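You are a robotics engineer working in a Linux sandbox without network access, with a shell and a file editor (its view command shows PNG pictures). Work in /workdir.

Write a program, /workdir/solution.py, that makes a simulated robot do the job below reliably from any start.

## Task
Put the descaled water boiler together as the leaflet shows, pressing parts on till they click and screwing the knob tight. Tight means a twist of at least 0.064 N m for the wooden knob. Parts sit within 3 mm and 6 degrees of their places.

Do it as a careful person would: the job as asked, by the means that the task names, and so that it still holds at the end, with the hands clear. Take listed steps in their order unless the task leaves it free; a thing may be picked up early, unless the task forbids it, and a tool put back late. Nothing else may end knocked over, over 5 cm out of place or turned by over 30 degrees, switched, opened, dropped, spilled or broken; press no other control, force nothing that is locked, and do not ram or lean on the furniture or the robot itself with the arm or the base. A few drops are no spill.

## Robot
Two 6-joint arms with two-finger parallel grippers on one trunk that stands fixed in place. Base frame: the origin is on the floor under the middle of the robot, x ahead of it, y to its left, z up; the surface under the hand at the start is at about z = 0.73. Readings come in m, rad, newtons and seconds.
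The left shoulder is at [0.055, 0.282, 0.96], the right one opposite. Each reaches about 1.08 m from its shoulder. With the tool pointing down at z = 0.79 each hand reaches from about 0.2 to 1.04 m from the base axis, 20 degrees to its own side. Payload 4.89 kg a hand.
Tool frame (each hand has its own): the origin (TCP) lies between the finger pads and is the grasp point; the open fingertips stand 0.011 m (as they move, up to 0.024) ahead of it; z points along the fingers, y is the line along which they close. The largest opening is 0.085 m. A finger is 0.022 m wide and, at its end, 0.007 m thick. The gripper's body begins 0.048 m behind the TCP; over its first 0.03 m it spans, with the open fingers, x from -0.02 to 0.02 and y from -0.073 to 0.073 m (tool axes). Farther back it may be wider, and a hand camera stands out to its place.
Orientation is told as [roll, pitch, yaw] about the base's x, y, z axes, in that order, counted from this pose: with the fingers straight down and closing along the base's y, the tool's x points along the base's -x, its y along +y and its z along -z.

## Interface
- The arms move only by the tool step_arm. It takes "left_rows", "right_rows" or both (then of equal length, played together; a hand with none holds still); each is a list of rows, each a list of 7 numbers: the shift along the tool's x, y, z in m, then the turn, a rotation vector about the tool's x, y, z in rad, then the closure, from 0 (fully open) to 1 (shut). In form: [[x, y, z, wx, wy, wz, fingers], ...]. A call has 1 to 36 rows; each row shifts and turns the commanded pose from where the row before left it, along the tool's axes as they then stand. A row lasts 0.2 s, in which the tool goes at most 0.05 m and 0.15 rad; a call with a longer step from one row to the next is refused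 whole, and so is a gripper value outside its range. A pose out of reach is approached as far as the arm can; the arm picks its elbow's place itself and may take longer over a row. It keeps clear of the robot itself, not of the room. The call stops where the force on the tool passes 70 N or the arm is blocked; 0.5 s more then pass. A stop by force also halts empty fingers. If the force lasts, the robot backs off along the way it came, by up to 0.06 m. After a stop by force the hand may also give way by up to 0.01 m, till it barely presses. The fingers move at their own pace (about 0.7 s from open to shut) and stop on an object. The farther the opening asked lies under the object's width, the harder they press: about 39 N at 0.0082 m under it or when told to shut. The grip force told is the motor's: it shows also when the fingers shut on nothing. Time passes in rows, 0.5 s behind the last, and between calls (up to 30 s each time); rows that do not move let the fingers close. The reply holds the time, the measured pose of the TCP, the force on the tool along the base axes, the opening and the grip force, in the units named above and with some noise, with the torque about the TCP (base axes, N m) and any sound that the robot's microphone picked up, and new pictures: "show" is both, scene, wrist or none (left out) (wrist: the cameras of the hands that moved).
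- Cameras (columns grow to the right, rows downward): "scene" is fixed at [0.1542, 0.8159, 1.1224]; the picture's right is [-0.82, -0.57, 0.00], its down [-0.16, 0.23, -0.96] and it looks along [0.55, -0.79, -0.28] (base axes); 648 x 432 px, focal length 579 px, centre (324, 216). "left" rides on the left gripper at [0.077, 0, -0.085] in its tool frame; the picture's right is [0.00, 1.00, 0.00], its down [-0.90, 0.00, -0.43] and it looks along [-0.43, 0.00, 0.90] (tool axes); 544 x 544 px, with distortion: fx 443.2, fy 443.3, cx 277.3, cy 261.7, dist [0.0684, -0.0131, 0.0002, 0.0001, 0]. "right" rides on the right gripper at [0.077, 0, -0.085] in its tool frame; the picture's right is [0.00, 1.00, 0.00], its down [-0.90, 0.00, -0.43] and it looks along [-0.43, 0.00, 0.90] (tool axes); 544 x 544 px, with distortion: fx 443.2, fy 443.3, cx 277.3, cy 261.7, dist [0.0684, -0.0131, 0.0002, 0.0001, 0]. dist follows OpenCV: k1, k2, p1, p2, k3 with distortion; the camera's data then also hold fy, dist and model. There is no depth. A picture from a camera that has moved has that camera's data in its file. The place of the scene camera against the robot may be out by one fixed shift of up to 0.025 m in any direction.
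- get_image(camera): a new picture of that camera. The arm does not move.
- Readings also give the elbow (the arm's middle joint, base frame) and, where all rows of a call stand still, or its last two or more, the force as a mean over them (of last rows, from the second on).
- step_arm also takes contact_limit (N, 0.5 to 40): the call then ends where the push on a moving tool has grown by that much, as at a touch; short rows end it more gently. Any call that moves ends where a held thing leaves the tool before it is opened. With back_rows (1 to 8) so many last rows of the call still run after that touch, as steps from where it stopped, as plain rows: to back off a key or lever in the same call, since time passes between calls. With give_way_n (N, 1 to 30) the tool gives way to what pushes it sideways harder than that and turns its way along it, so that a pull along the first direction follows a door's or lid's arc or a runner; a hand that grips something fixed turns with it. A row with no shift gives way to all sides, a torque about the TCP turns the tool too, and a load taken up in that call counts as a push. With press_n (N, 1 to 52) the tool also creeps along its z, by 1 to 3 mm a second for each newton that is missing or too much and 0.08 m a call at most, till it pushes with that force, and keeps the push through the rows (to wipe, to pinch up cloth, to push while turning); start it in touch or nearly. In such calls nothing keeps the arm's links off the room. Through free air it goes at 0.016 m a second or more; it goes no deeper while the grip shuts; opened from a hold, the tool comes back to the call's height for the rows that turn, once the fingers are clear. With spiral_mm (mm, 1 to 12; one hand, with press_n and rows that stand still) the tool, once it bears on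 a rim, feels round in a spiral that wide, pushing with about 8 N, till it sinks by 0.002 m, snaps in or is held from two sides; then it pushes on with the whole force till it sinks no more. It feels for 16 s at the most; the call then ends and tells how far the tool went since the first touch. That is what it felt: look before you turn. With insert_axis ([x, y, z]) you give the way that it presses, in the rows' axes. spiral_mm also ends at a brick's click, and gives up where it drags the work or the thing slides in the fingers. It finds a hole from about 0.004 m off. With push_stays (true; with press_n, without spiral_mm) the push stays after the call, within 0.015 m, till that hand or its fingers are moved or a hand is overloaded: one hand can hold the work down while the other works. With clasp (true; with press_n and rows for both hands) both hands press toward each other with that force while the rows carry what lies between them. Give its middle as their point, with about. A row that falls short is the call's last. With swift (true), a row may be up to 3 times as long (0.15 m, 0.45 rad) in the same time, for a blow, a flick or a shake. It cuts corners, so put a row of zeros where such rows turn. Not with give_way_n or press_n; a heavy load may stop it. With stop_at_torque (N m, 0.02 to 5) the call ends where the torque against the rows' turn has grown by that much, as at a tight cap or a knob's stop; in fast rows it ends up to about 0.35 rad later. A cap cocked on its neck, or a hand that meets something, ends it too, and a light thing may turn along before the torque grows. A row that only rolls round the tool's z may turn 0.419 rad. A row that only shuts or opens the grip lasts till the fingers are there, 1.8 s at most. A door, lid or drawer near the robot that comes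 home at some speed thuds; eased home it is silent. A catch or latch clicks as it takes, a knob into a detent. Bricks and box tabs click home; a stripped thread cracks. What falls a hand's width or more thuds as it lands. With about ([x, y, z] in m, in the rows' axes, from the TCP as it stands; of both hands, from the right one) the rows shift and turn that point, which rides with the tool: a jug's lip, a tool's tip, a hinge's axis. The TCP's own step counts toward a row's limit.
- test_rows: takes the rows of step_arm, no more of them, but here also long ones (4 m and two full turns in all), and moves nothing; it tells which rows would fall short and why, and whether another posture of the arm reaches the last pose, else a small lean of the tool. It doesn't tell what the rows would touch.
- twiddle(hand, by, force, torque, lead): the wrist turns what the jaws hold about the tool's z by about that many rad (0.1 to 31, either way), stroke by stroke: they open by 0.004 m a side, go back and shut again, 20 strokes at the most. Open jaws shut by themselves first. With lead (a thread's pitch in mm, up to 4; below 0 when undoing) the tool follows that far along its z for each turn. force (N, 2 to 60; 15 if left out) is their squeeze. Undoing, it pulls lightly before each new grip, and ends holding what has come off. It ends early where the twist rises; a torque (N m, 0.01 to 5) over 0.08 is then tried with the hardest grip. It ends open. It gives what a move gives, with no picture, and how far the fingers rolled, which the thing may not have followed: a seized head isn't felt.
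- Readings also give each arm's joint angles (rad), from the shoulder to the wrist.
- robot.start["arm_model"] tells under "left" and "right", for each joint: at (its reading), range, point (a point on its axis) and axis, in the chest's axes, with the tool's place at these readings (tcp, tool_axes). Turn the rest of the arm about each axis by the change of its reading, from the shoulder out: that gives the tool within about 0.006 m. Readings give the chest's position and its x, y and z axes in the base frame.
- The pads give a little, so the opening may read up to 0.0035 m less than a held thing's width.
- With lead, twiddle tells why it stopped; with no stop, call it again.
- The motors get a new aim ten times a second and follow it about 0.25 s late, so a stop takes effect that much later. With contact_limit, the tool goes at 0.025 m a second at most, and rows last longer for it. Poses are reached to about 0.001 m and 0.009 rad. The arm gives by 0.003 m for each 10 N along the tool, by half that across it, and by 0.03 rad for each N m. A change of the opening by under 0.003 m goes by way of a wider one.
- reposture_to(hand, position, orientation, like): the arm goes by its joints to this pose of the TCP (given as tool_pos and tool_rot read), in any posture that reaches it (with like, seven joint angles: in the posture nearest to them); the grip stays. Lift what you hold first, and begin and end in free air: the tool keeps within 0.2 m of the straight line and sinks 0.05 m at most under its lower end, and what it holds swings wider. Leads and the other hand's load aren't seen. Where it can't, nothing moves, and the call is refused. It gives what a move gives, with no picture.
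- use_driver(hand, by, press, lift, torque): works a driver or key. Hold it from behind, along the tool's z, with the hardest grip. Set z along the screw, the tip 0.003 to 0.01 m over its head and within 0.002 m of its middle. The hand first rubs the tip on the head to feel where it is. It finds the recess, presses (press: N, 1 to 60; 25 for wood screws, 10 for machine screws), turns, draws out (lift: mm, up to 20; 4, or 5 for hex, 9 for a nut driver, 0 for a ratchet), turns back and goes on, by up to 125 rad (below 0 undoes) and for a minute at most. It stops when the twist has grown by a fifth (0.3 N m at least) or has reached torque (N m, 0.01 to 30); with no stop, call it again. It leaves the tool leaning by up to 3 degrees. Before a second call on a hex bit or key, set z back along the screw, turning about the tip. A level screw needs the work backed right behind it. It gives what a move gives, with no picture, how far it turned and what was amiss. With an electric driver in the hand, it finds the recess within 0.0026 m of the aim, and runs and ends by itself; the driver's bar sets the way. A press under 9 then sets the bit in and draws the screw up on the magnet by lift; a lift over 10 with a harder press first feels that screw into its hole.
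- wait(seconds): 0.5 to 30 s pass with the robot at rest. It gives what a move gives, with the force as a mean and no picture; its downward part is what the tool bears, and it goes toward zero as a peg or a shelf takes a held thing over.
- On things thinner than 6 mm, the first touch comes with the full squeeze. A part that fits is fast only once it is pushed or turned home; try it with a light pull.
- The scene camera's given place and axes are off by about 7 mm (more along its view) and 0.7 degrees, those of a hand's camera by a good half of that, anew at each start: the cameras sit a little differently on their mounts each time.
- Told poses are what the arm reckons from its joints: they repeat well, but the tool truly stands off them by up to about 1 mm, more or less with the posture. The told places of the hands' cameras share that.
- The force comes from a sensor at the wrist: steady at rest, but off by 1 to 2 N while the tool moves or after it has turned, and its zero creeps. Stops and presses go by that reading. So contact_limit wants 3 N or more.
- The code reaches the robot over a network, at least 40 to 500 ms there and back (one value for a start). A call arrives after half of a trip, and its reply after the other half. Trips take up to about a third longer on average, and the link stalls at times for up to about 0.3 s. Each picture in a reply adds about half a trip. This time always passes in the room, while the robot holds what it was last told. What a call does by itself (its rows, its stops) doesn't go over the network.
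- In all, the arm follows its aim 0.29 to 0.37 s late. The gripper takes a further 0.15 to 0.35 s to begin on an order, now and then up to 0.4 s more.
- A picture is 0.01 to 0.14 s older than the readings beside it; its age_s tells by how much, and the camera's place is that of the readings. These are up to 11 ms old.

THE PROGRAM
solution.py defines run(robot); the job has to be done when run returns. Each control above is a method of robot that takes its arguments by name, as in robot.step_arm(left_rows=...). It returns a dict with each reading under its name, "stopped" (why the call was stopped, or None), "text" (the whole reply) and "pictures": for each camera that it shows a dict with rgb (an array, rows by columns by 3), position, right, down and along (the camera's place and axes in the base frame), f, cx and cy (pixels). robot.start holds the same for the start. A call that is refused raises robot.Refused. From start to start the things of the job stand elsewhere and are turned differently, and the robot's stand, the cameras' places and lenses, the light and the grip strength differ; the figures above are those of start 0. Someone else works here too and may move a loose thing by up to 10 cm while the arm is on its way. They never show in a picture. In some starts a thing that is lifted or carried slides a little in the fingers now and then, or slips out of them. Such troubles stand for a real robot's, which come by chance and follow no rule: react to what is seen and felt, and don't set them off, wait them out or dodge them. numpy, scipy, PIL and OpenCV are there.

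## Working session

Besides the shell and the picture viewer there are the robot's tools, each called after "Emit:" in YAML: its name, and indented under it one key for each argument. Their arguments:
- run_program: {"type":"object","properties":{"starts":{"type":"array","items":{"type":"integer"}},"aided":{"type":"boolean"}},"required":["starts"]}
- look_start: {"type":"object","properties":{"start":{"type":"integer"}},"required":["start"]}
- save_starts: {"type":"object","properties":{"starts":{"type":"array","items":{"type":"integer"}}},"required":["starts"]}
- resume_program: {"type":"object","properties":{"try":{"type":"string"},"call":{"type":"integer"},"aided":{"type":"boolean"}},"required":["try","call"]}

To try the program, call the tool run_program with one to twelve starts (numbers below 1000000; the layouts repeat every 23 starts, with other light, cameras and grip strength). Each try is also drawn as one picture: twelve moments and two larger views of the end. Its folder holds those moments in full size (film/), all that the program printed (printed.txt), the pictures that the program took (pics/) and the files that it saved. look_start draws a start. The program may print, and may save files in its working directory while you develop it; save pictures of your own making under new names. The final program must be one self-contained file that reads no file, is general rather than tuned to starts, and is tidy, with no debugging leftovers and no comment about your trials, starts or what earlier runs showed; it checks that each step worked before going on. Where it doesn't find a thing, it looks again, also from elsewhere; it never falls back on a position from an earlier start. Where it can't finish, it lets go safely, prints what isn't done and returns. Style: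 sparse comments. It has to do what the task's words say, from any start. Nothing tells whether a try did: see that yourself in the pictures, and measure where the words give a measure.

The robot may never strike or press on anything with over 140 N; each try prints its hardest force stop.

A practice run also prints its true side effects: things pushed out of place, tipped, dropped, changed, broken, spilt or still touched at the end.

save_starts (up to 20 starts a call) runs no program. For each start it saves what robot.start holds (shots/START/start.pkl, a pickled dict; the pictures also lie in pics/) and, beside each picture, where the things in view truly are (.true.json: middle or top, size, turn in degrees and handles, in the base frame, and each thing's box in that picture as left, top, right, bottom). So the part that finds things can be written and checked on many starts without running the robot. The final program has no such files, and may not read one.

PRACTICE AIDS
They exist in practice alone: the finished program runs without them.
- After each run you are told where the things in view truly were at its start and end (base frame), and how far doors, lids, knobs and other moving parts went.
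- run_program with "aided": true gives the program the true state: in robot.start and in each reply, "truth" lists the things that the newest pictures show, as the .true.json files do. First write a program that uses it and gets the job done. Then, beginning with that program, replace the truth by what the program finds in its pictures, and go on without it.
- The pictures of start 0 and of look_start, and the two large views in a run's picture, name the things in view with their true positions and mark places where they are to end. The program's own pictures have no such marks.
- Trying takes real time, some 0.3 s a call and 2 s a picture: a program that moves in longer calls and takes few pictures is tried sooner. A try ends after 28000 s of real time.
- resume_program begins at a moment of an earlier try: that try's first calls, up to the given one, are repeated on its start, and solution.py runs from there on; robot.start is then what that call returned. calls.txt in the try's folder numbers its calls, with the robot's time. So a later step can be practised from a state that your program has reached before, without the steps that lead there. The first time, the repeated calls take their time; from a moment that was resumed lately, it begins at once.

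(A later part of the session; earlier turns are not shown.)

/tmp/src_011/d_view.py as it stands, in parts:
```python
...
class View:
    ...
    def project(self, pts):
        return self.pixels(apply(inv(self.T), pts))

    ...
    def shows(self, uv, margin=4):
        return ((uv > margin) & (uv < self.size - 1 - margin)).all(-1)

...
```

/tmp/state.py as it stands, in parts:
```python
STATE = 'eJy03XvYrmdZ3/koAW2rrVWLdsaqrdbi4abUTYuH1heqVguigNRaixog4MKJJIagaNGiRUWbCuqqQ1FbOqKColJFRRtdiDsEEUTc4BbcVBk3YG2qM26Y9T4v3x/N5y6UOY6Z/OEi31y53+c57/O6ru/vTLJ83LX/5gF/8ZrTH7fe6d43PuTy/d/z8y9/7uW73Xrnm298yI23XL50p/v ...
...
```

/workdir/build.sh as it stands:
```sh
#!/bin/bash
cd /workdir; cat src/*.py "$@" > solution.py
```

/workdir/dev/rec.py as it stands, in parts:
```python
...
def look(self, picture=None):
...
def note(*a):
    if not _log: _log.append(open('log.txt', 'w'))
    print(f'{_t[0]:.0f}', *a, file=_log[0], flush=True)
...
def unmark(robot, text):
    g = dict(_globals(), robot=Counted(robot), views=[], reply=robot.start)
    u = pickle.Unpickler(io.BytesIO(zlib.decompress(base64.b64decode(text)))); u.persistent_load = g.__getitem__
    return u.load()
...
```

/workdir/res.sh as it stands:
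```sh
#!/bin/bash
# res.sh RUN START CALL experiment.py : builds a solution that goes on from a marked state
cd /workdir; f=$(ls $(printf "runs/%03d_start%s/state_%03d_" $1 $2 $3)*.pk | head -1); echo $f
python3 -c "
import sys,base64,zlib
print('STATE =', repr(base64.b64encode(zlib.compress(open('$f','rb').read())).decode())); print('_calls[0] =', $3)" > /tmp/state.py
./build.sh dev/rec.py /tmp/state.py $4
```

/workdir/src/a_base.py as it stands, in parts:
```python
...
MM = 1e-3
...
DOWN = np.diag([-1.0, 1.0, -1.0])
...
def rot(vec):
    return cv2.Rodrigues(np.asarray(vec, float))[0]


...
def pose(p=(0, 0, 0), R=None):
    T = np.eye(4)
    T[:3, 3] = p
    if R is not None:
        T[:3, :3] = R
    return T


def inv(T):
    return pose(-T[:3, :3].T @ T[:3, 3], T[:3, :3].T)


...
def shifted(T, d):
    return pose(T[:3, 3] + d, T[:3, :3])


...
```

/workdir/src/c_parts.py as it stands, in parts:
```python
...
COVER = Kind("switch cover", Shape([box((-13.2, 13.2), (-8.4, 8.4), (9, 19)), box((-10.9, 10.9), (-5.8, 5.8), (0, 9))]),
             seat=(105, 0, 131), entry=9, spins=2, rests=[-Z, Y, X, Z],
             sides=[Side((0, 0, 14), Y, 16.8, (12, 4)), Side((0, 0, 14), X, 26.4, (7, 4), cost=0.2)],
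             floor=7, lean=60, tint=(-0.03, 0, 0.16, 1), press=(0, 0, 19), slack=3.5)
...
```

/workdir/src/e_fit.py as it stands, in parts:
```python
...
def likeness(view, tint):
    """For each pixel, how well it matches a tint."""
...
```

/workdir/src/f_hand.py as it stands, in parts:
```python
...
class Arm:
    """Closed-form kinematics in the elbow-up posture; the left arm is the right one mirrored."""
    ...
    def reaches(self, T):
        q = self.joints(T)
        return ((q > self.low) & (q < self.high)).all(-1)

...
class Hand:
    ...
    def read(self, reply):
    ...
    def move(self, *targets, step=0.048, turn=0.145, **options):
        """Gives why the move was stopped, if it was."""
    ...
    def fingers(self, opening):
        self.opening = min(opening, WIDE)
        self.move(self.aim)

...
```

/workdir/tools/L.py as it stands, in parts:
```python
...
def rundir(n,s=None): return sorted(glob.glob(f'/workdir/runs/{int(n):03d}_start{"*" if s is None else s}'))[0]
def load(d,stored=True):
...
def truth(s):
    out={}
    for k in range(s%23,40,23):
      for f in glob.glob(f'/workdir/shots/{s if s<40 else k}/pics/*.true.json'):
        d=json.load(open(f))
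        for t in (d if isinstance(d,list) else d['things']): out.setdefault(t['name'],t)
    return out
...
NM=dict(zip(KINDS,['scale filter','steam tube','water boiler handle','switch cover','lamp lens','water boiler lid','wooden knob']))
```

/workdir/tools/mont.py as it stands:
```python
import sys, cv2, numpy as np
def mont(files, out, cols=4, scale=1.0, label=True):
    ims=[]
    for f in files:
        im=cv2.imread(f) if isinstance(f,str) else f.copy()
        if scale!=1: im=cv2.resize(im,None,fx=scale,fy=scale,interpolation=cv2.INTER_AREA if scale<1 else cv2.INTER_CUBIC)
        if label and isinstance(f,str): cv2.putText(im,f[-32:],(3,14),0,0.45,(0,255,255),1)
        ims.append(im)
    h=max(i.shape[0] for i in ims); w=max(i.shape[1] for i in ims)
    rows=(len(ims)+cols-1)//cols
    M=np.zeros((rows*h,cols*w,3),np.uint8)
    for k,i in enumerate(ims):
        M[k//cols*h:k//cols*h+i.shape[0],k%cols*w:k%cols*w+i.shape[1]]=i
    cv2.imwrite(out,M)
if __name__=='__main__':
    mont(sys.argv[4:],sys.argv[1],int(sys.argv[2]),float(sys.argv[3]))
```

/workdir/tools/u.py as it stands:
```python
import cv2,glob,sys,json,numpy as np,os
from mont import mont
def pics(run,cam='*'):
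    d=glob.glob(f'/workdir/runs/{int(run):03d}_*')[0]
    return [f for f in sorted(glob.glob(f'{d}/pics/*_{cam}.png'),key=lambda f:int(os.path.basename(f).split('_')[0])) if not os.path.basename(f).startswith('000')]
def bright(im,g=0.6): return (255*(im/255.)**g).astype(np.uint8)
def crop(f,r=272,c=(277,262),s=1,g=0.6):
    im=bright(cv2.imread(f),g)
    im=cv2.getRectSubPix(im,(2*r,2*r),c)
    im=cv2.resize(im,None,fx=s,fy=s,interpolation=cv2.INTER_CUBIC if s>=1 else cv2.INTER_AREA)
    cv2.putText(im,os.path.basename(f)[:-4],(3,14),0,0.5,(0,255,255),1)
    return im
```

Emit:
resume_program:
  try: "014_start14"
  call: 138
  aided: true

```text
start 14: the program ran to its end; ended at 381 s after 13 calls; force stops 0; side effects: kt handle is still touched; kt lens is still touched; picture: runs/016_start14/film.png
truly, at the start (base frame, m): water boiler body middle [0.593, 0.071, 0.8], turned -86.0 degrees; scale filter middle [0.515, 0.292, 0.742], turned 179.0 degrees; steam tube middle [0.517, 0.245, 0.789], turned -94.0 degrees; water boiler handle middle [0.546, -0.148, 0.75], turned -82.0 degrees; switch cover middle [0.55, -0.256, 0.747], turned 33.0 degrees; lamp lens middle [0.693, -0.251, 0.748], turned -136.0 degrees; water boiler lid middle [0.682, 0.332, 0.756], turned 33.0 degrees; wooden knob middle [0.404, 0.326, 0.741], turned -82.0 degrees; kettle lid middle [0.94, -0.256, 0.924], turned to -0.0 degrees (shut 0.0, open 82.0); boiler handle board middle [0.568, -0.198, 0.738], turned -82.0 degrees; cup middle [0.814, -0.067, 0.767], turned -86.0 degrees; electric kettle middle [0.935, -0.29, 0.831], turned -99.0 degrees; boiler lid board middle [0.594, 0.329, 0.744], turned -94.0 degrees; saucer middle [0.813, -0.05, 0.741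], turned -90.0 degrees; silver sachet middle [0.787, 0.098, 0.733]; matt spoon middle [1.048, -0.052, 0.805], turned -35.0 degrees
truly, at the end (base frame, m): water boiler body middle [0.592, 0.063, 0.8], turned -86.0 degrees; scale filter middle [0.59, 0.095, 0.825], turned -86.0 degrees; steam tube middle [0.594, 0.035, 0.805], turned 179.0 degrees; water boiler handle middle [0.598, -0.035, 0.807], turned -86.0 degrees; switch cover middle [0.599, -0.041, 0.872], turned 94.0 degrees; lamp lens middle [0.597, -0.011, 0.872], turned -42.0 degrees; water boiler lid middle [0.682, 0.332, 0.756], turned 33.0 degrees; wooden knob middle [0.404, 0.326, 0.741], turned -82.0 degrees; boiler handle board middle [0.568, -0.198, 0.738], turned -82.0 degrees; cup middle [0.814, -0.067, 0.767], turned -86.0 degrees; saucer middle [0.813, -0.05, 0.741], turned -90.0 degrees; silver sachet middle [0.787, 0.098, 0.733]; serving board middle [0.615, 0.063, 0.55], turned -90.0 degrees; boiler lid board middle [0.594, 0.329, 0.744], turned -94.0 degrees; kettle lid middle [0.94, -0.256, 0.924], turned to -0.0 degrees (shut 0.0, open 82.0); electric kettle middle [0.935, -0.29, 0.831], turned -99.0 degrees
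truly, parts that move: kettle lid turns from 0 (shut) to 82 (open) degrees: -0 at the start, -0 to -0 on the way, -0 at the end
```

```bash
cd /workdir && W=210 ./lg 16 14 0 1000; ./res.sh 14 14 115 dev/e9.py
```

```text
339    mv r 1  [ 0.6006 -0.0021  0.9046] err [-0.3  0.3 -0.2] 4 F [-0.  0. -0.] gap 13.5  
341    mv r 9 4 [ 0.6008 -0.0025  0.9024] err [-0.1 -0.1  4.1] 4 F [0. 0. 1.] gap 13.5 row 8 (right hand): the force on the tool changed by as much as  
341 probe (4.5, 0) [ 4.4 -0.1  8.1] 
348    mv r 1  [ 0.5975 -0.0028  0.895 ] err [-3.3 -0.4 -7.4] 21 F [1. 0. 1.] gap 13.5 row 1 (right hand): it sank and bears again, or is held from two 
348 spiral {'press_n': 3, 'spiral_mm': 2} [ 1.1 -0.4  0.7]  stopped in row 1 (right hand): it sank and bears again, or is held from two sides; the commanded pose is now the measured one ['the right tool went si
349    mv r 1  [ 0.5977 -0.0034  0.9063] err [ 0.2 -0.6  0. ] 3 F [ 0. -2. -1.] gap 13.5  
349 in hand 0 0.5 [-0.1 -0.   0.1] [-0.  -0.2  0. ] TRUTH [ 0.7  0.  -0.1] tilt 1.2/2
349 body 0 0.42 [-0.5  1.7] -0.1
351    mv r 1  [ 0.5909 -0.      0.905 ] err [-0.3  0.7  0.1] 2 F [ 0. -0. -1.] gap 13.5  
354    mv r 9 4 [ 0.5909 -0.      0.9024] err [-0.3  0.7  4. ] 2 F [-0. -0.  2.] gap 13.5 row 9 (right hand): the force on the tool changed by as much as  
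354 probe (-4.5, 0) [-4.8  0.7  8. ] 
371    mv r 1  [0.5935 0.0006 0.902 ] err [ 2.5  0.9 -0.4] 21 F [-1.  1.  3.] gap 13.5  
371 spiral {'press_n': 3, 'spiral_mm': 2} [-2.2  1.3  7.6]   ['the right tool went since the first touch: [0.0024, 0.0007, 0.0]']
372    mv r 1  [0.5935 0.0003 0.9062] err [ 0.  -0.3 -0.2] 17 F [0. 1. 0.] gap 13.5  
372 in hand 1 0.56 [-0.1  0.1  0.1] [-0.  -0.2 -0. ] TRUTH [ 0.6  0.3 -0.3] tilt 0.4/1
372 body 1 0.53 [  0.4 -10.6] 0.5
374    mv r 1  [ 0.5967 -0.0096  0.9052] err [-0.1 -0.2  0.2] 5 F [0. 1. 0.] gap 13.5  
376    mv r 9 4 [ 0.5969 -0.0091  0.9023] err [0.1 0.3 3.8] 5 F [ 0. -1.  2.] gap 13.5 row 8 (right hand): the force on the tool changed by as much as  
376 probe (0, 2) [0.1 2.3 7.8] 
381    mv r 1  [ 0.597  -0.0115  0.8947] err [ 0.2 -2.2 -7.6] 2 F [-0. -2.  0.] gap 13.5 row 1 (right hand): it sank and bears again, or is held from two snap
381 spiral {'press_n': 3, 'spiral_mm': 3} [ 0.2 -0.1  0.2] snap stopped in row 1 (right hand): it sank and bears again, or is held from two sides; the commanded pose is now the measured one ['the right tool wen
runs/014_start14/state_115_insert_cover.pk
```

Emit:
resume_program:
  try: "014_start14"
  call: 115
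  aided: true

```text
start 14: the program ran to its end; ended at 390 s after 24 calls; force stops 0; side effects: kt rocker is still touched; picture: runs/017_start14/film.png
truly, at the start (base frame, m): water boiler body middle [0.593, 0.071, 0.8], turned -86.0 degrees; scale filter middle [0.515, 0.292, 0.742], turned 179.0 degrees; steam tube middle [0.517, 0.245, 0.789], turned -94.0 degrees; water boiler handle middle [0.546, -0.148, 0.75], turned -82.0 degrees; switch cover middle [0.55, -0.256, 0.747], turned 33.0 degrees; lamp lens middle [0.693, -0.251, 0.748], turned -136.0 degrees; water boiler lid middle [0.682, 0.332, 0.756], turned 33.0 degrees; wooden knob middle [0.404, 0.326, 0.741], turned -82.0 degrees; kettle lid middle [0.94, -0.256, 0.924], turned to -0.0 degrees (shut 0.0, open 82.0); boiler handle board middle [0.568, -0.198, 0.738], turned -82.0 degrees; cup middle [0.814, -0.067, 0.767], turned -86.0 degrees; electric kettle middle [0.935, -0.29, 0.831], turned -99.0 degrees; boiler lid board middle [0.594, 0.329, 0.744], turned -94.0 degrees; saucer middle [0.813, -0.05, 0.741], turned -90.0 degrees; silver sachet middle [0.787, 0.098, 0.733]; matt spoon middle [1.048, -0.052, 0.805], turned -35.0 degrees
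truly, at the end (base frame, m): water boiler body middle [0.613, 0.055, 0.8], turned -111.0 degrees; scale filter middle [0.625, 0.085, 0.825], turned -111.0 degrees; steam tube middle [0.603, 0.028, 0.805], turned 154.0 degrees; water boiler handle middle [0.577, -0.037, 0.807], turned -112.0 degrees; switch cover middle [0.576, -0.042, 0.886], turned 69.0 degrees; water boiler lid middle [0.682, 0.332, 0.756], turned 33.0 degrees; wooden knob middle [0.404, 0.326, 0.741], turned -82.0 degrees; boiler handle board middle [0.568, -0.198, 0.738], turned -82.0 degrees; cup middle [0.814, -0.067, 0.767], turned -86.0 degrees; saucer middle [0.813, -0.05, 0.741], turned -90.0 degrees; silver sachet middle [0.787, 0.098, 0.733]; serving board middle [0.615, 0.063, 0.55], turned -90.0 degrees; boiler lid board middle [0.594, 0.329, 0.744], turned -94.0 degrees; kettle lid middle [0.94, -0.256, 0.924], turned to -0.0 degrees (shut 0.0, open 82.0); electric kettle middle [0.935, -0.29, 0.831], turned -99.0 degrees
truly, parts that move: kettle lid turns from 0 (shut) to 82 (open) degrees: -0 at the start, -0 to -0 on the way, -0 at the end
```

```bash
cd /workdir && W=210 ./lg 17 14 0 1000
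```

```text
293    mv r 1  [ 0.6082 -0.0306  0.9046] err [-0.1  0.1 -0.4] 8 F [-1.  1.  0.] gap 26.8  
295    mv r 10 4 [ 0.6085 -0.0305  0.9011] err [0.2 0.2 3.6] 8 F [1. 1. 1.] gap 26.8 row 9 (right hand): the force on the tool changed by as much as  
295 probe (4.5, 0) [4.7 0.2 7.6] 
313    mv r 1  [ 0.6101 -0.0299  0.9013] err [1.7 0.7 0.2] 20 F [-0.  1.  2.] gap 26.8  
313 spiral {'press_n': 3, 'spiral_mm': 2} [6.3 0.8 7.8]   ['the right tool went since the first touch: [0.0016, 0.0005, 0.0001]']
314    mv r 1  [ 0.6103 -0.0304  0.9066] err [ 0.2 -0.5  0.1] 15 F [-0. -1. -0.] gap 26.8  
314 in hand 0 0.57 [-0.2  0.   0.3] [-0.  -0.5  0. ] TRUTH [ 0.9  0.4 -1.7] tilt 0.4/2
314 body 0 0.52 [ 0.2 -0.1] -0.4
315    mv r 1  [ 0.5987 -0.0309  0.9056] err [-0.1 -0.1  0.3] 12 F [ 0.  0. -1.] gap 26.8  
318    mv r 10 4 [ 0.5989 -0.0309  0.9008] err [ 0.1 -0.1  3. ] 12 F [0. 0. 2.] gap 26.8 row 10 (right hand): the force on the tool changed by as much as 
318 probe (-4.5, 0) [-4.4 -0.1  7. ] 
336    mv r 1  [ 0.5985 -0.0309  0.9008] err [-0.3 -0.   0. ] 33 F [1. 1. 4.] gap 26.8  
336 spiral {'press_n': 3, 'spiral_mm': 2} [-4.8 -0.1  7. ]   ['the right tool went since the first touch: [-0.0004, 0.0, 0.0001]']
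336    mv r 1  [ 0.5976 -0.0304  0.907 ] err [-0.9  0.5  0.2] 15 F [0. 0. 0.] gap 26.8  
336 in hand 1 0.64 [-0.1 -0.   0.2] [-0.  -0.3  0. ] TRUTH [ 1.   0.3 -2.5] tilt 0.2/3
336 body 1 0.56 [ 4.  -1.9] -4.1
338    mv r 1  [ 0.5996 -0.0315  0.906 ] err [-0.2 -0.3  0.5] 9 F [ 0. -1.  0.] gap 26.8  
341    mv r 10 4 [ 0.6001 -0.0315  0.9012] err [ 0.3 -0.3  3.2] 3 F [-0.  1.  2.] gap 26.8 row 10 (right hand): the force on the tool changed by as much as 
341 probe (0, 2) [0.3 1.7 7.2] 
359    mv r 1  [ 0.5986 -0.0297  0.901 ] err [-1.3  1.7 -0.2] 24 F [0. 1. 4.] gap 26.8  
359 spiral {'press_n': 3, 'spiral_mm': 3} [-1.2  3.5  7. ]   ['the right tool went since the first touch: [-0.0014, 0.002, 0.0]']
360    mv r 1  [ 0.5986 -0.0296  0.9066] err [ 0.   0.1 -0.4] 17 F [0. 1. 0.] gap 26.8  
360 in hand 2 0.64 [-0.3  0.   0.2] [ 0.  0. -0.] TRUTH [ 1.2  0.4 -2.2] tilt 0.2/3
360 body 2 0.62 [14.  -7.2] -15.1
362    mv r 2  [ 0.5845 -0.0387  0.9059] err [-0.2  0.3  0.1] 8 F [0. 1. 1.] gap 26.8  
365    mv r 10 4 [ 0.5844 -0.0387  0.9008] err [-0.3  0.3  2.5] 4 F [ 0. -1.  1.] gap 26.8 row 10 (right hand): the force on the tool changed by as much as 
365 probe (-1.5, -1.5) [-1.8 -1.2  6.5] 
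383    mv r 1  [ 0.58   -0.0446  0.8958] err [-4.6 -5.7 -5. ] 69 F [-0.  1.  3.] gap 26.8  
383 spiral {'press_n': 3, 'spiral_mm': 3} [-6.2 -7.1  1.5]   ['the right tool went since the first touch: [-0.0041, -0.0056, -0.0048]']
384    mv r 1  [ 0.5793 -0.0451  0.9073] err [-0.7 -0.5 -0. ] 4 F [ 0. -0.  0.] gap 26.8  
384 in hand 3 0.65 [0. 0. 0.] [ 0.   0.1 -0. ] TRUTH [ 1.1  0.5 -2.5] tilt 0.3/3
384 body 3 0.62 [ 3.  -7.8] -5.3
386    mv r 1  [ 0.5813 -0.0438  0.9067] err [0.1 0.2 0.8] 4 F [ 0. -1.  0.] gap 26.8  
389    mv r 10 4 [ 0.581  -0.0436  0.8996] err [-0.2  0.4  1.2] 4 F [-1.  0.  2.] gap 26.8  
389 probe (1.5, -1.5) [ 1.3 -1.1  5.2] 
390    mv r 1  [ 0.581  -0.0435  0.9072] err [ 0.   0.1 -0.2] 0 F [-0.  0.  0.] gap 26.8  
390 in hand 4 0.65 [-0.1  0.   0.1] [-0.   0.1  0. ] TRUTH [ 1.   0.1 -2.7] tilt 0.1/3
390 body 4 0.6 [0.1 0.2] 0.0
```

```bash
cd /workdir && W=200 ./lg 14 9 | sed -n '/push 10 -0.1 snap/,$p' | head -30; grep " spot " runs/014_start9/log.txt | head -30; W=200 ./lg 14 14 | grep "cover"
```

```text
285 push 10 -0.1 snap
292 TROUBLE the body is not to be seen
341 TROUBLE the body is not to be seen
388 TROUBLE the body is not to be seen
436 TROUBLE the body is not to be seen
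436 LOST too many tries
0 spot scale filter [0.613 0.218 0.75 ] 0.8 3
0 spot steam tube [0.4745 0.2524 0.788 ] 0.76 2
0 spot lid [0.562 0.419 0.75 ] 0.75 2
0 spot handle [ 0.583 -0.169  0.75 ] 0.54 3
0 spot handle [0.49  0.257 0.75 ] 0.21 2
0 spot handle [0.913 0.233 0.75 ] 0.27 3
0 spot handle [ 0.793 -0.013  0.75 ] 0.2 3
0 spot handle [ 0.946 -0.367  0.75 ] 0.22 3
0 spot handle [ 1.048 -0.271  0.75 ] 0.29 3
0 spot handle [0.469 0.536 0.75 ] 0.26 1
0 spot knob [0.532 0.272 0.75 ] 0.77 2
0 spot lamp lens [ 0.64  -0.145  0.75 ] 0.75 3
0 spot switch cover [ 0.766 -0.004  0.75 ] 0.32 3
0 spot switch cover [0.664 0.239 0.75 ] 0.13 3
0 spot switch cover [0.538 0.215 0.75 ] 0.14 3
0 spot switch cover [0.874 0.47  0.75 ] 0.33 3
0 spot switch cover [ 0.745 -0.064  0.75 ] 0.25 3
0 spot switch cover [ 0.544 -0.121  0.75 ] 0.04 3
0 spot switch cover [ 0.547 -0.214  0.75 ] 0.02 3
0 spot switch cover [0.445 0.371 0.75 ] 0.03 2
256 close switch cover 37 [(0.49, 1.0), (0.45, 1.0), (0.44, 1.0), (0.32, -1.0)] 0.79 [ 0.5507 -0.2553  0.7376] -147.8 TRUTH [0.7 0.7 0.1] tilt 0.0/0
271 close switch cover 39 [(0.55, 1.0), (0.52, 1.0), (0.3, 0.0), (0.3, -1.0)] 1 [ 0.5503 -0.2553  0.7375] 32.4 TRUTH [ 0.3  0.7 -0. ] tilt 0.0/0
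271 direct switch cover 0.41
```

View /workdir/runs/014_start9/film.png

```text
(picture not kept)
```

```bash
cd /workdir/tools && cat > t10.py <<'EOF'
from L import *
V=load(rundir(14,9)); S=V[2:14]
p=np.array([0.401,-0.047,0.743]); ims=[]
for v in S:
    uv=v.project(p)
    if v.shows(uv):
        u,w=np.int32(uv); l=likeness(v,COVER.tint); rgb=v.rgb[w-2:w+3,u-2:u+3].reshape(-1,3).mean(0)
        print(v.name,uv,v.free[w,u],rgb,np.log((rgb+5)/(rgb[1]+5)),l[w-3:w+4,u-3:u+4].mean(), cv2.medianBlur(v.rgb[...,2],151)[w,u])
        im=v.rgb[...,::-1].copy(); cv2.circle(im,(u,w),25,(0,0,255),1); ims.append(im)
mont(ims,'/workdir/v/a.png',len(ims),0.6)
EOF
python3 t10.py
```

```text
Traceback (most recent call last):
  File "/workdir/tools/t10.py", line 10, in <module>
    mont(ims,'/workdir/v/a.png',len(ims),0.6)
    ~~~~^^^^^^^^^^^^^^^^^^^^^^^^^^^^^^^^^^^^^
  File "/workdir/tools/mont.py", line 9, in mont
    h=max(i.shape[0] for i in ims); w=max(i.shape[1] for i in ims)
ValueError: max() iterable argument is empty
```

View /workdir/v/a.png

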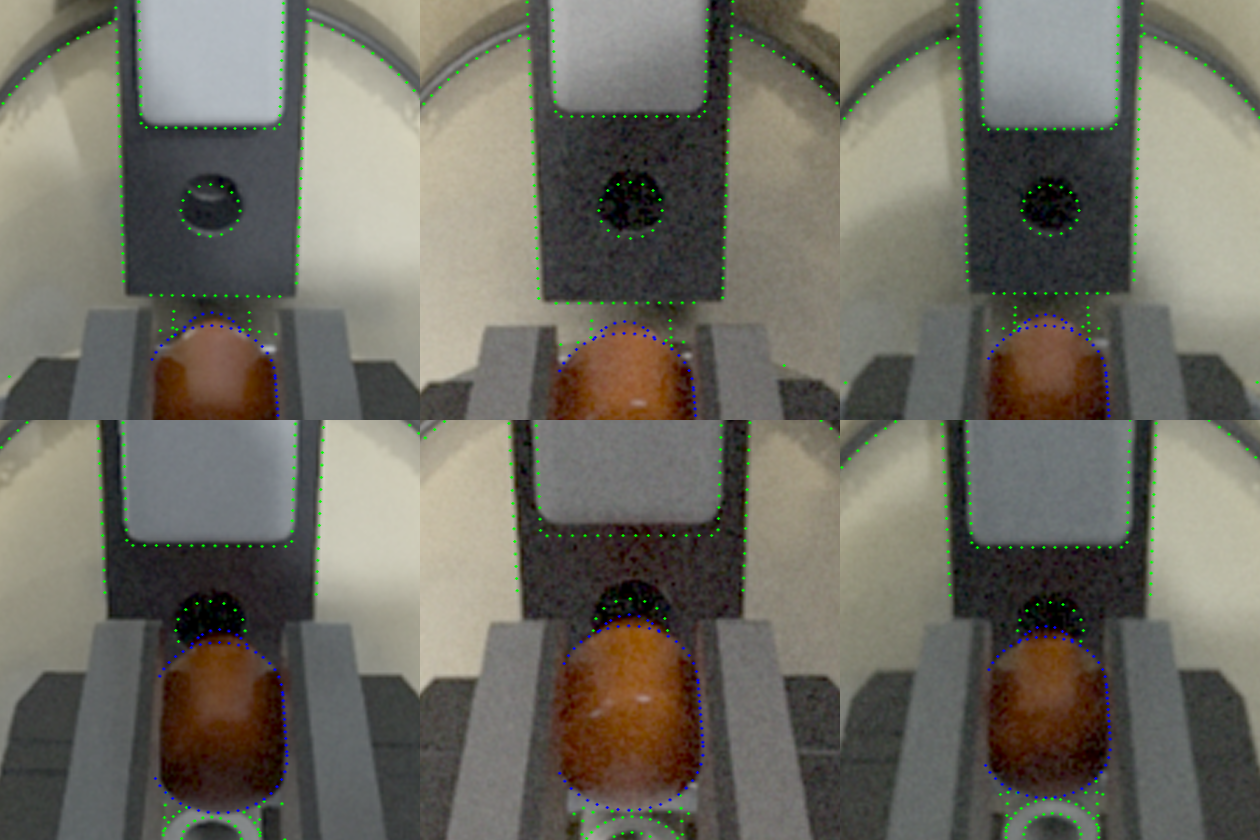

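```bash
cd /workdir/tools && cat > t10.py <<'EOF'
from L import *
rows=[]
for s in range(23):
    t=truth(s); P=np.array([t[n]['centre'] for n in NM.values() if n in t]); b=[t[n]['centre'][0] for n in t if 'board' in n and 'boiler' in n]
    print(s,len(P),P[:,:2].min(0),P[:,:2].max(0),np.round(b,2))
st=pickle.load(open('/workdir/shots/0/start.pkl','rb'))
a=Arm(st,'left')
for x in (0.36,0.4,0.44,0.76,0.8):
    print(x,[bool(a.reaches(pose((x,y,1.08),DOWN))) for y in (0.01,0.22,0.43)])
EOF
python3 t10.py
```

```text
0 7 [ 0.487 -0.373] [0.693 0.35 ] [0.59 0.59]
1 7 [ 0.477 -0.376] [0.701 0.371] [0.6 0.6]
2 7 [ 0.63 -0.27] [0.798 0.52 ] [0.68 0.67]
3 7 [ 0.557 -0.235] [0.765 0.45 ] [0.74 0.72]
4 7 [ 0.566 -0.283] [0.796 0.44 ] [0.66 0.64]
5 7 [ 0.526 -0.466] [0.66  0.358] [0.64 0.65]
6 7 [ 0.678 -0.409] [0.836 0.355] [0.69 0.75]
7 7 [ 0.592 -0.358] [0.849 0.401] [0.7 0.7]
8 7 [ 0.419 -0.307] [0.7   0.301] [0.55 0.58]
9 7 [ 0.401 -0.155] [0.64 0.42] [0.54 0.55]
10 7 [ 0.54  -0.283] [0.726 0.434] [0.66 0.65]
11 7 [ 0.509 -0.235] [0.795 0.517] [0.64 0.64]
12 7 [ 0.615 -0.211] [0.829 0.416] [0.68 0.71]
13 7 [ 0.563 -0.254] [0.803 0.406] [0.69 0.7 ]
14 7 [ 0.404 -0.256] [0.693 0.332] [0.57 0.59]
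15 7 [ 0.6   -0.409] [0.892 0.291] [0.77 0.76]
16 7 [ 0.64  -0.465] [0.899 0.244] [0.79 0.75]
17 7 [ 0.511 -0.242] [0.775 0.347] [0.67 0.65]
18 7 [ 0.527 -0.353] [0.718 0.447] [0.66 0.67]
19 7 [ 0.613 -0.253] [0.833 0.307] [0.7  0.71]
20 7 [ 0.578 -0.344] [0.872 0.371] [0.7  0.71]
21 7 [ 0.69 -0.23] [0.867 0.521] [0.77 0.76]
22 7 [ 0.579 -0.461] [0.87  0.283] [0.72 0.71]
0.36 [True, True, True]
0.4 [True, True, True]
0.44 [True, True, True]
0.76 [True, True, True]
0.8 [False, True, True]
```

```bash
cd /workdir && W=200 ./lg 13 3 0 2000 | sed -n '/close knob/,$p' | sed -n '/in hand/,$p' | head -40
cat > dev/e10.py <<'EOF'
def run(robot):
    job, (hand, seat) = unmark(robot, STATE)
    load, kind = hand.load, hand.load.kind
    tool = job.body @ seat @ inv(load.held)
    for off in [(x, 0) for x in (-3, -2, -1, 1, 2, 3)] + [(0, y) for y in (-3, -2, -1, 1, 2, 3, 0)]:
        aside = np.array([*off, 0]) * MM
        hand.move(shifted(hand.aim, (tool[2, 3] + kind.entry + 2.5 * MM - hand.aim[2, 3]) * Z), shifted(tool, aside + (kind.entry + 2.5 * MM) * Z), contact_limit=5)
        hand.move(shifted(tool, aside + 1 * MM * Z), step=0.8 * MM, contact_limit=4)
        note('probe', off, ((hand.T - tool)[:3, 3] / MM).round(1), hand.sounds)
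    hand.load = None
    for i in range(16):
        hand.read(job.robot.twiddle(hand=hand.side, by=3, lead=0.8, force=15, torque=0.06))
        hand.look(); t = _truth
        note('twiddle', ((hand.T - tool)[:3, 3] / MM).round(1), hand.stopped, hand.reply.get('fingers rolled'), hand.reply['time_s'], hand.sounds, *[(t[n]['centre'], t[n]['yaw']) for n in ('wooden knob', 'water boiler lid')])
        if hand.stopped: break
    hand.aim = hand.T
    hand.fingers(0)
    for s in (1, -1):
      for i in range(8):
        hand.move(hand.aim @ pose(R=rot(Z * 0.02 * s)), turn=0.01); hand.look()
        note('turn', s, hand.torque, hand.force, hand.sounds, *[(t[n]['yaw']) for n in ('wooden knob', 'water boiler lid')])
EOF
./res.sh 14 1 177 dev/e10.py
```

```text
524 in hand 71 0.59 [-0.1  0.   0.2] [ 0.  -0.2  0. ] TRUTH [ 0.3  0.3 -0.5] tilt 0.3/0
524 body 71 0.58 [0.1 0.4] -0.3
526    mv l 2 4 [0.7397 0.1157 0.9366] err [ 0.2  0.1 -0.5] 8 F [-0. -0. -0.] gap 29.7  
526 in hand 72 0.58 [-0.2  0.   0.2] [ 0.   0.1 -0. ] TRUTH [ 0.4 -0.5 -1.5] tilt 0.3/0
526 body 72 0.54 [0.4 0.2] 0.1
528    mv l 1  [0.7397 0.1156 0.9356] err [ 0.1 -0.3 -0.2] 6 F [-0. -1.  0.] gap 29.7  
530    mv l 14 3 [0.7397 0.1157 0.9301] err [ 0.1 -0.2  4.8] 6 F [-0.  1. -0.] gap 29.7 row 9 (left hand): the force on the tool changed by as much as w 
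530 probe 0 0 over 5.8 short -10.0 [ 0.1 -0.2] 
534    mv l 18  [0.74   0.1157 0.9298] err [ 0.3 -0.1 -0.3] 3 F [-1.  3.  3.] gap 29.7  
536    mv l 7 3 [0.74   0.1157 0.9298] err [ 0.  0. -4.] 0 F [ 0. -0. -2.] gap 29.7  
536 thread 2.5  [ 0.3  0.  -0.3]
541    mv l 18  [0.74   0.1159 0.9337] err [-0.8  0.  -2.1] 6 F [ 1. -2. -6.] gap 29.7  
543    mv l 11 3 [0.7399 0.1163 0.9329] err [-0.9  0.4  7.6] 6 F [-1.  1. -0.] gap 29.7 row 8 (left hand): the force on the tool changed by as much as w 
543 probe 1.2 0.0 over 8.6 short -10.0 [0.3 0.4] 
547    mv l 18  [0.7414 0.1167 0.9317] err [ 1.4  0.6 -1.2] 8 F [3. 4. 4.] gap 29.7  
549    mv l 6 3 [0.7418 0.1162 0.9317] err [ 0.4 -0.5 -4. ] 1 F [ 1.  1. -0.] gap 29.7  
549 thread 2.5  [ 1.9 -0.1 -1.2]
554    mv l 18  [0.74   0.1167 0.9334] err [-0.2 -0.2 -2.4] 8 F [ 0. -1. -6.] gap 29.7  
556    mv l 11 3 [0.7389 0.1166 0.9331] err [-1.3 -0.3  7.8] 4 F [-2.  0.  0.] gap 29.7 row 8 (left hand): the force on the tool changed by as much as w 
556 probe 1.2 1.0 over 8.8 short -10.0 [-0.7  0.7] 
560    mv l 18  [0.7408 0.118  0.9317] err [ 1.2  1.3 -1.4] 7 F [2. 3. 2.] gap 29.7  
562    mv l 7 3 [0.7403 0.1179 0.9319] err [-0.5 -0.1 -3.8] 5 F [ 2.  1. -1.] gap 29.7 row 7 (left hand): the force on the tool changed by as much as w 
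562 thread 2.5 stopped in row 7 (left hand): the force on the tool changed by as much as was asked; the commanded pose now lies on the row's line, as far along as the tool got [ 1.4  1.3 -1.2]
562 twiddle [  4.6044   2.5911 201.7764]  15.708 
562 twiddle [  5.5044   3.0911 201.4764]  15.708 
562 twiddle [  4.7044   2.6911 201.1764] the twist at the wrist rose to the torque asked for 2.304 
726    mv l 1  [0.7449 0.1184 0.931 ] err [ 0.   0.  -0.1] 0 F [ 1. -0. -0.] gap 50.8  
727    mv l 3  [0.7452 0.118  0.9661] err [ 0.4 -0.4  0. ] 1 F [ 1. -0. -0.] gap 50.8  
732    mv l 21  [0.4002 0.5403 1.0797] err [ 0.2  0.3 -0.3] 2 F [ 2. -2.  1.] gap 50.8  
runs/014_start1/state_177_insert_knob.pk
```

Emit:
resume_program:
  try: "014_start1"
  call: 177
  aided: true

```text
start 1: the program ran to its end; ended at 767 s after 85 calls; force stops 0; side effects: kt knob is still touched; picture: runs/018_start1/film.png
truly, at the start (base frame, m): water boiler body middle [0.654, 0.031, 0.8], turned -94.0 degrees; scale filter middle [0.6, 0.22, 0.742], turned 104.0 degrees; steam tube middle [0.533, 0.206, 0.789], turned -89.0 degrees; water boiler handle middle [0.587, -0.19, 0.75], turned -89.0 degrees; switch cover middle [0.477, -0.376, 0.747], turned 77.0 degrees; lamp lens middle [0.692, -0.214, 0.748], turned -58.0 degrees; water boiler lid middle [0.701, 0.371, 0.756], turned -99.0 degrees; wooden knob middle [0.569, 0.352, 0.749], turned 146.0 degrees; boiler lid board middle [0.602, 0.297, 0.744], turned -89.0 degrees; boiler handle board middle [0.604, -0.242, 0.738], turned -89.0 degrees; cup middle [0.864, -0.117, 0.767], turned -86.0 degrees; saucer middle [0.863, -0.1, 0.741], turned -90.0 degrees
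truly, at the end (base frame, m): water boiler body middle [0.656, 0.032, 0.8], turned -99.0 degrees; water boiler handle middle [0.64, -0.065, 0.807], turned -100.0 degrees; switch cover middle [0.639, -0.071, 0.872], turned 81.0 degrees; lamp lens middle [0.644, -0.041, 0.872], turned 26.0 degrees; water boiler lid middle [0.657, 0.034, 0.882], turned -153.0 degrees; wooden knob middle [0.657, 0.034, 0.903], turned 109.0 degrees; cup middle [0.864, -0.117, 0.767], turned -86.0 degrees; silver sachet middle [0.897, 0.02, 0.739]; saucer middle [0.863, -0.1, 0.741], turned -90.0 degrees; boiler lid board middle [0.602, 0.297, 0.744], turned -89.0 degrees; boiler handle board middle [0.604, -0.242, 0.738], turned -89.0 degrees; water boiler leaflet middle [1.015, 0.197, 0.864], turned -81.0 degrees
truly, parts that move: kettle lid turns from 0 (shut) to 82 (open) degrees: -0 at the start, -0 to -0 on the way, -0 at the end; kettle switch turns from 0 (shut) to 14 (open) degrees: 0 at the start, 0 to 0 on the way, 0 at the end
```

```bash
cd /workdir && W=210 ./lg 18 1
```

```text
399 probe (-3, 0) [-2.4  0.1  7.8] 
402 probe (-2, 0) [-2.7  0.5  8.4] 
405 probe (-1, 0) [-1.8  0.4  9.6] 
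408 probe (1, 0) [ 1.3 -0.2 10.6] 
411 probe (2, 0) [ 1.9 -0.5 10.8] 
414 probe (3, 0) [ 3.3 -0.2 11. ] 
417 probe (0, -3) [ 0.3 -3.1 10.8] 
420 probe (0, -2) [-0.7 -1.3 10.1] 
423 probe (0, -1) [-0.1 -0.1  9.9] 
426 probe (0, 1) [-0.6  1.   9.6] 
429 probe (0, 2) [-0.3  1.5  9.6] 
432 probe (0, 3) [0.1 2.3 9.7] 
435 probe (0, 0) [-0.1  0.9 10. ] 
435 twiddle [1.7 0.8 9.3]  3.002 452.6  ([0.657, 0.033, 0.908], -54.0) ([0.657, 0.033, 0.882], -153.0)
435 twiddle [1.8 1.2 9.1]  3.002 471.0  ([0.657, 0.033, 0.908], 134.0) ([0.657, 0.033, 0.882], -153.0)
435 twiddle [1.8 1.1 8.8]  3.002 495.7  ([0.657, 0.033, 0.908], -37.0) ([0.657, 0.033, 0.882], -153.0)
435 twiddle [1.8 0.6 8.6]  3.002 520.7  ([0.657, 0.033, 0.907], 151.0) ([0.657, 0.033, 0.882], -153.0)
435 twiddle [1.8 0.6 8.5]  3.002 546.0  ([0.657, 0.033, 0.907], -20.0) ([0.657, 0.033, 0.882], -153.0)
435 twiddle [2.  0.6 8.4]  3.002 563.9  ([0.657, 0.033, 0.906], 168.0) ([0.657, 0.033, 0.882], -153.0)
435 twiddle [1.8 0.5 8.4]  3.002 589.4  ([0.657, 0.033, 0.906], -4.0) ([0.657, 0.033, 0.882], -153.0)
435 twiddle [1.7 0.5 8.6]  3.002 615.6  ([0.657, 0.033, 0.905], -177.0) ([0.657, 0.033, 0.882], -153.0)
435 twiddle [1.9 0.6 8.7]  3.002 641.2  ([0.657, 0.033, 0.905], 12.0) ([0.657, 0.033, 0.882], -153.0)
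435 twiddle [1.8 0.6 8.7]  3.002 666.3  ([0.657, 0.033, 0.904], -160.0) ([0.657, 0.033, 0.882], -153.0)
435 twiddle [1.6 0.5 8.9]  3.002 691.3  ([0.657, 0.034, 0.904], 28.0) ([0.657, 0.034, 0.882], -153.0)
435 twiddle [1.6 0.6 9.5]  3.002 716.9  ([0.657, 0.034, 0.903], -145.0) ([0.657, 0.034, 0.882], -153.0)
435 twiddle [ 1.5  0.5 10.2] the twist at the wrist rose to the torque asked for 1.745 741.6  ([0.657, 0.034, 0.903], 111.0) ([0.657, 0.034, 0.882], -153.0)
744 turn 1 [-0.01  0.01  0.08] [ 0.  -0.1  0.2]  110.0 -153.0
746 turn 1 [-0.03 -0.01  0.09] [0.  0.2 0.2]  109.0 -153.0
747 turn 1 [-0.04 -0.04  0.07] [-0.2  0.3  0.3]  107.0 -153.0
749 turn 1 [-0.08 -0.05  0.09] [-0.5  0.5  0.7]  107.0 -153.0
750 turn 1 [-0.06 -0.04  0.1 ] [-0.4  0.4  0.3]  106.0 -153.0
752 turn 1 [-0.01  0.01  0.11] [-0.2  0.2  0.4]  104.0 -153.0
753 turn 1 [-0.03  0.04  0.11] [0.2 0.2 0.8]  104.0 -153.0
755 turn 1 [ 0.   -0.08  0.08] [-0.5  0.   0.5]  103.0 -153.0
756 turn -1 [ 0.04 -0.05 -0.12] [-0.3 -0.2  0.5]  103.0 -153.0
758 turn -1 [ 0.02 -0.03 -0.11] [-0.1 -0.2  0.3]  104.0 -153.0
760 turn -1 [ 0.   -0.04 -0.12] [0.1 0.  0.4]  105.0 -153.0
761 turn -1 [-0.02 -0.1  -0.11] [-0.4  0.   0.4]  105.0 -153.0
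763 turn -1 [ 0.01  0.05 -0.12] [-0.4  0.4  0.3]  106.0 -153.0
764 turn -1 [ 0.   0.  -0.1] [0.1 0.3 0.1]  107.0 -153.0
766 turn -1 [-0.01 -0.04 -0.07] [0.  0.1 0.4]  108.0 -153.0
767 turn -1 [-0.01 -0.01 -0.1 ] [ 0.  -0.1  0.1]  109.0 -153.0
```

```bash
cd /workdir && W=125 ./lg 18 1 390 436 | grep -v twiddle | grep " mv"; W=150 ./lg 14 1 390 406 | grep -v twiddle
```

```text
397    mv l 2 5 [0.6534 0.033  0.9378] err [ 0.6 -0.1  0.4] 2 F [ 0.  0. -0.] gap 29.2  
399    mv l 14 4 [0.6534 0.0332 0.9337] err [0.6 0.1 6.8] 6 F [0. 1. 1.] gap 28.8 row 8 (left hand): the force on the tool ch
400    mv l 2 5 [0.6532 0.0335 0.9343] err [-0.6  0.4 -3.1] 4 F [-0.  1. -0.] gap 28.8 row 2 (left hand): the force on the to
402    mv l 10 4 [0.6531 0.0336 0.9343] err [-0.7  0.5  7.4] 4 F [0. 0. 1.] gap 28.8 row 5 (left hand): the force on the tool
403    mv l 2 5 [0.6546 0.0329 0.9371] err [-0.2 -0.2 -0.3] 4 F [-0.  0. -0.] gap 28.8  
405    mv l 13 4 [0.654  0.0335 0.9355] err [-0.8  0.4  8.6] 4 F [-1.  0.  0.] gap 28.8 row 6 (left hand): the force on the t
406    mv l 2 5 [0.6572 0.0329 0.9369] err [ 0.4 -0.2 -0.5] 5 F [-0.  0.  0.] gap 28.8  
408    mv l 13 4 [0.6571 0.0329 0.9365] err [ 0.3 -0.2  9.6] 7 F [1. 0. 1.] gap 28.8 row 6 (left hand): the force on the tool
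409    mv l 2 5 [0.6578 0.0325 0.9374] err [ 0.  -0.6 -0. ] 4 F [-0.  0. -0.] gap 28.8  
411    mv l 14 4 [0.6577 0.0326 0.9367] err [-0.1 -0.5  9.8] 3 F [ 0. -0.  1.] gap 28.8 row 6 (left hand): the force on the t
412    mv l 2 5 [0.6583 0.0334 0.9368] err [-0.5  0.3 -0.6] 3 F [ 0. -0.  0.] gap 28.8  
414    mv l 13 4 [0.6591 0.0329 0.9369] err [ 0.3 -0.2 10. ] 3 F [-0.  0.  1.] gap 28.8 row 5 (left hand): the force on the t
415    mv l 2 5 [0.6564 0.0298 0.9368] err [ 0.6 -0.3 -0.6] 3 F [0. 0. 0.] gap 28.8  
417    mv l 13 4 [0.6561 0.03   0.9367] err [ 0.3 -0.1  9.8] 5 F [ 0. -0.  1.] gap 28.8 row 5 (left hand): the force on the t
418    mv l 2 5 [0.6555 0.0316 0.9376] err [-0.3  0.5  0.2] 9 F [-0. -0. -1.] gap 28.8  
420    mv l 14 4 [0.6551 0.0318 0.936 ] err [-0.7  0.7  9.1] 7 F [-2.  2.  1.] gap 28.3 row 5 (left hand): the force on the t
421    mv l 2 5 [0.6557 0.0317 0.9377] err [-0.1 -0.4  0.3] 3 F [-1.  2.  0.] gap 28.3  
423    mv l 14 4 [0.6557 0.033  0.9358] err [-0.1  0.9  8.9] 3 F [-1.  2.  0.] gap 28.3 row 7 (left hand): the force on the t
424    mv l 2 5 [0.6552 0.0338 0.9371] err [-0.6 -0.3 -0.3] 3 F [-1.  1. -1.] gap 28.3  
426    mv l 13 4 [0.6552 0.0341 0.9355] err [-0.6  0.   8.6] 3 F [-1.  1.  0.] gap 28.3 row 7 (left hand): the force on the t
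427    mv l 2 5 [0.6565 0.0344 0.9375] err [ 0.7 -0.7  0.1] 5 F [-2. -0. -1.] gap 28.3  
429    mv l 14 4 [0.6555 0.0346 0.9355] err [-0.3 -0.5  8.6] 3 F [-0.  0.  0.] gap 28.3 row 5 (left hand): the force on the t
430    mv l 2 5 [0.6562 0.0357 0.9375] err [ 0.4 -0.4  0.1] 5 F [ 0. -0.  0.] gap 28.3  
432    mv l 14 4 [0.6559 0.0354 0.9356] err [ 0.1 -0.7  8.7] 5 F [-1. -1.  0.] gap 28.3 row 6 (left hand): the force on the t
433    mv l 2 5 [0.6561 0.0339 0.9377] err [0.3 0.8 0.3] 6 F [-0.  2. -0.] gap 28.3  
435    mv l 14 4 [0.6557 0.034  0.9359] err [-0.1  0.9  9. ] 6 F [-0.  2.  1.] gap 28.3 row 6 (left hand): the force on the t
390    mv l 3  [0.5696 0.3521 0.8062] err [ 0.1 -0.4 -0.2] 2 F [ 0.  0. -1.] gap 29.7  
393    mv l 14  [0.6556 0.0336 0.9638] err [0.1 0.4 0.3] 6 F [0. 0. 0.] gap 29.2  
393 in hand 57 0.42 [ 0.6 -0.   0.7] [ 0.   0.1 -0. ] TRUTH [-0.5  1.4  1.2] tilt 0.3/0
393 body 57 0.64 [0.1 0.1] -0.1
396    mv l 2 4 [0.6564 0.0332 0.938 ] err [ 0.3  0.2 -0.3] 9 F [-0. -0.  0.] gap 29.2  
396 in hand 58 0.51 [-0.4  0.1  0.6] [0.  0.2 0. ] TRUTH [0.8 0.8 0.8] tilt 0.3/0
396 body 58 0.61 [ 0.1 -0.2] 0.1
397    mv l 1  [0.6564 0.0332 0.9381] err [0.6 0.1 0.7] 4 F [ 0. -0. -0.] gap 29.2  
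399    mv l 14 3 [0.6551 0.0337 0.9329] err [-0.7  0.6  6. ] 3 F [-1.  1.  0.] gap 29.2 row 8 (left hand): the force on the tool changed by as much as
399 probe 0 0 over 7.0 short -10.0 [-0.7  0.6] 
404    mv l 18  [0.6564 0.0337 0.9327] err [ 0.8  0.4 -0.2] 5 F [1. 2. 4.] gap 28.8  
406    mv l 7 3 [0.6564 0.0338 0.9326] err [ 0.   0.1 -4.1] 3 F [ 0.  2. -1.] gap 28.8 row 7 (left hand): the force on the tool changed by as much as 
406 thread 2.5 stopped in row 7 (left hand): the force on the tool changed by as much as was asked; the commanded pose now lies on the row's line, as 
```

```bash
cd /workdir && python3 - <<'EOF'
import pickle,glob
for f in sorted(glob.glob('runs/018_start1/v*.pkl'))[10::2]:
    p=pickle.load(open(f,'rb')); print(f[-7:-4],[(t['name'][-6:],t['yaw']) for t in p['truth'] if t['name'].split()[-1] in('knob','lid','body','handle','cover')])
EOF
```

```text
010 [('r body', -99.0), ('handle', -99.0), (' cover', 81.0), ('er lid', -153.0), ('n knob', 28.0)]
012 [('r body', -99.0), ('handle', -100.0), (' cover', 81.0), ('er lid', -153.0), ('n knob', 111.0)]
014 [('r body', -99.0), ('handle', -100.0), (' cover', 81.0), ('er lid', -153.0), ('n knob', 109.0)]
016 [('r body', -99.0), ('handle', -100.0), (' cover', 81.0), ('er lid', -153.0), ('n knob', 107.0)]
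018 [('r body', -99.0), ('handle', -100.0), (' cover', 81.0), ('er lid', -153.0), ('n knob', 104.0)]
020 [('r body', -99.0), ('handle', -100.0), (' cover', 81.0), ('er lid', -153.0), ('n knob', 103.0)]
022 [('r body', -99.0), ('handle', -100.0), (' cover', 81.0), ('er lid', -153.0), ('n knob', 104.0)]
024 [('r body', -99.0), ('handle', -100.0), (' cover', 81.0), ('er lid', -153.0), ('n knob', 105.0)]
026 [('r body', -99.0), ('handle', -100.0), (' cover', 81.0), ('er lid', -153.0), ('n knob', 107.0)]
028 [('r body', -99.0), ('handle', -100.0), (' cover', 81.0), ('er lid', -153.0), ('n knob', 109.0)]
```

```bash
cd /workdir && tail -2 runs/018_start1/calls.txt; cat > dev/e10.py <<'EOF'
def run(robot):
    job, (hand, seat) = unmark(robot, STATE)
    hand.load = None; hand.read(robot.start); hand.aim = hand.T; hand.opening = 0
    def step(a):
        hand.move(hand.aim @ pose(R=rot(Z * a)), turn=0.03); q = hand.torque[2]; hand.look(); hand.read(robot.wait(seconds=0.5))
        note('turn', a, q, hand.torque, hand.force, hand.sounds, *[(_truth[n]['yaw']) for n in ('wooden knob', 'water boiler lid')], hand.reply['left_joint angles'][-1])
    for i in range(7): step(-0.1)
    for i in range(11): step(0.1)
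    hand.move(shifted(hand.aim, -0.006 * Z), step=0.001)
    for i in range(10): step(0.1)
EOF
./res.sh 14 1 177 dev/e10.py
```

```text
261 766.9 s step_arm
262 767.0 s get_image
runs/014_start1/state_177_insert_knob.pk
```

Emit:
resume_program:
  try: "018_start1"
  call: 262
  aided: true

```text
start 1: the program ran to its end; ended at 850 s after 85 calls; force stops 0; side effects: kt knob is still touched; picture: runs/019_start1/film.png
truly, at the start (base frame, m): water boiler body middle [0.654, 0.031, 0.8], turned -94.0 degrees; scale filter middle [0.6, 0.22, 0.742], turned 104.0 degrees; steam tube middle [0.533, 0.206, 0.789], turned -89.0 degrees; water boiler handle middle [0.587, -0.19, 0.75], turned -89.0 degrees; switch cover middle [0.477, -0.376, 0.747], turned 77.0 degrees; lamp lens middle [0.692, -0.214, 0.748], turned -58.0 degrees; water boiler lid middle [0.701, 0.371, 0.756], turned -99.0 degrees; wooden knob middle [0.569, 0.352, 0.749], turned 146.0 degrees; boiler lid board middle [0.602, 0.297, 0.744], turned -89.0 degrees; boiler handle board middle [0.604, -0.242, 0.738], turned -89.0 degrees; cup middle [0.864, -0.117, 0.767], turned -86.0 degrees; saucer middle [0.863, -0.1, 0.741], turned -90.0 degrees
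truly, at the end (base frame, m): water boiler body middle [0.656, 0.032, 0.8], turned -99.0 degrees; water boiler handle middle [0.64, -0.065, 0.807], turned -100.0 degrees; switch cover middle [0.639, -0.071, 0.872], turned 81.0 degrees; lamp lens middle [0.644, -0.042, 0.872], turned 26.0 degrees; water boiler lid middle [0.656, 0.033, 0.882], turned -153.0 degrees; wooden knob middle [0.656, 0.033, 0.903], turned 108.0 degrees; cup middle [0.864, -0.117, 0.767], turned -86.0 degrees; silver sachet middle [0.897, 0.02, 0.739]; saucer middle [0.863, -0.1, 0.741], turned -90.0 degrees; boiler lid board middle [0.602, 0.297, 0.744], turned -89.0 degrees; boiler handle board middle [0.604, -0.242, 0.738], turned -89.0 degrees; water boiler leaflet middle [1.015, 0.197, 0.864], turned -81.0 degrees
```

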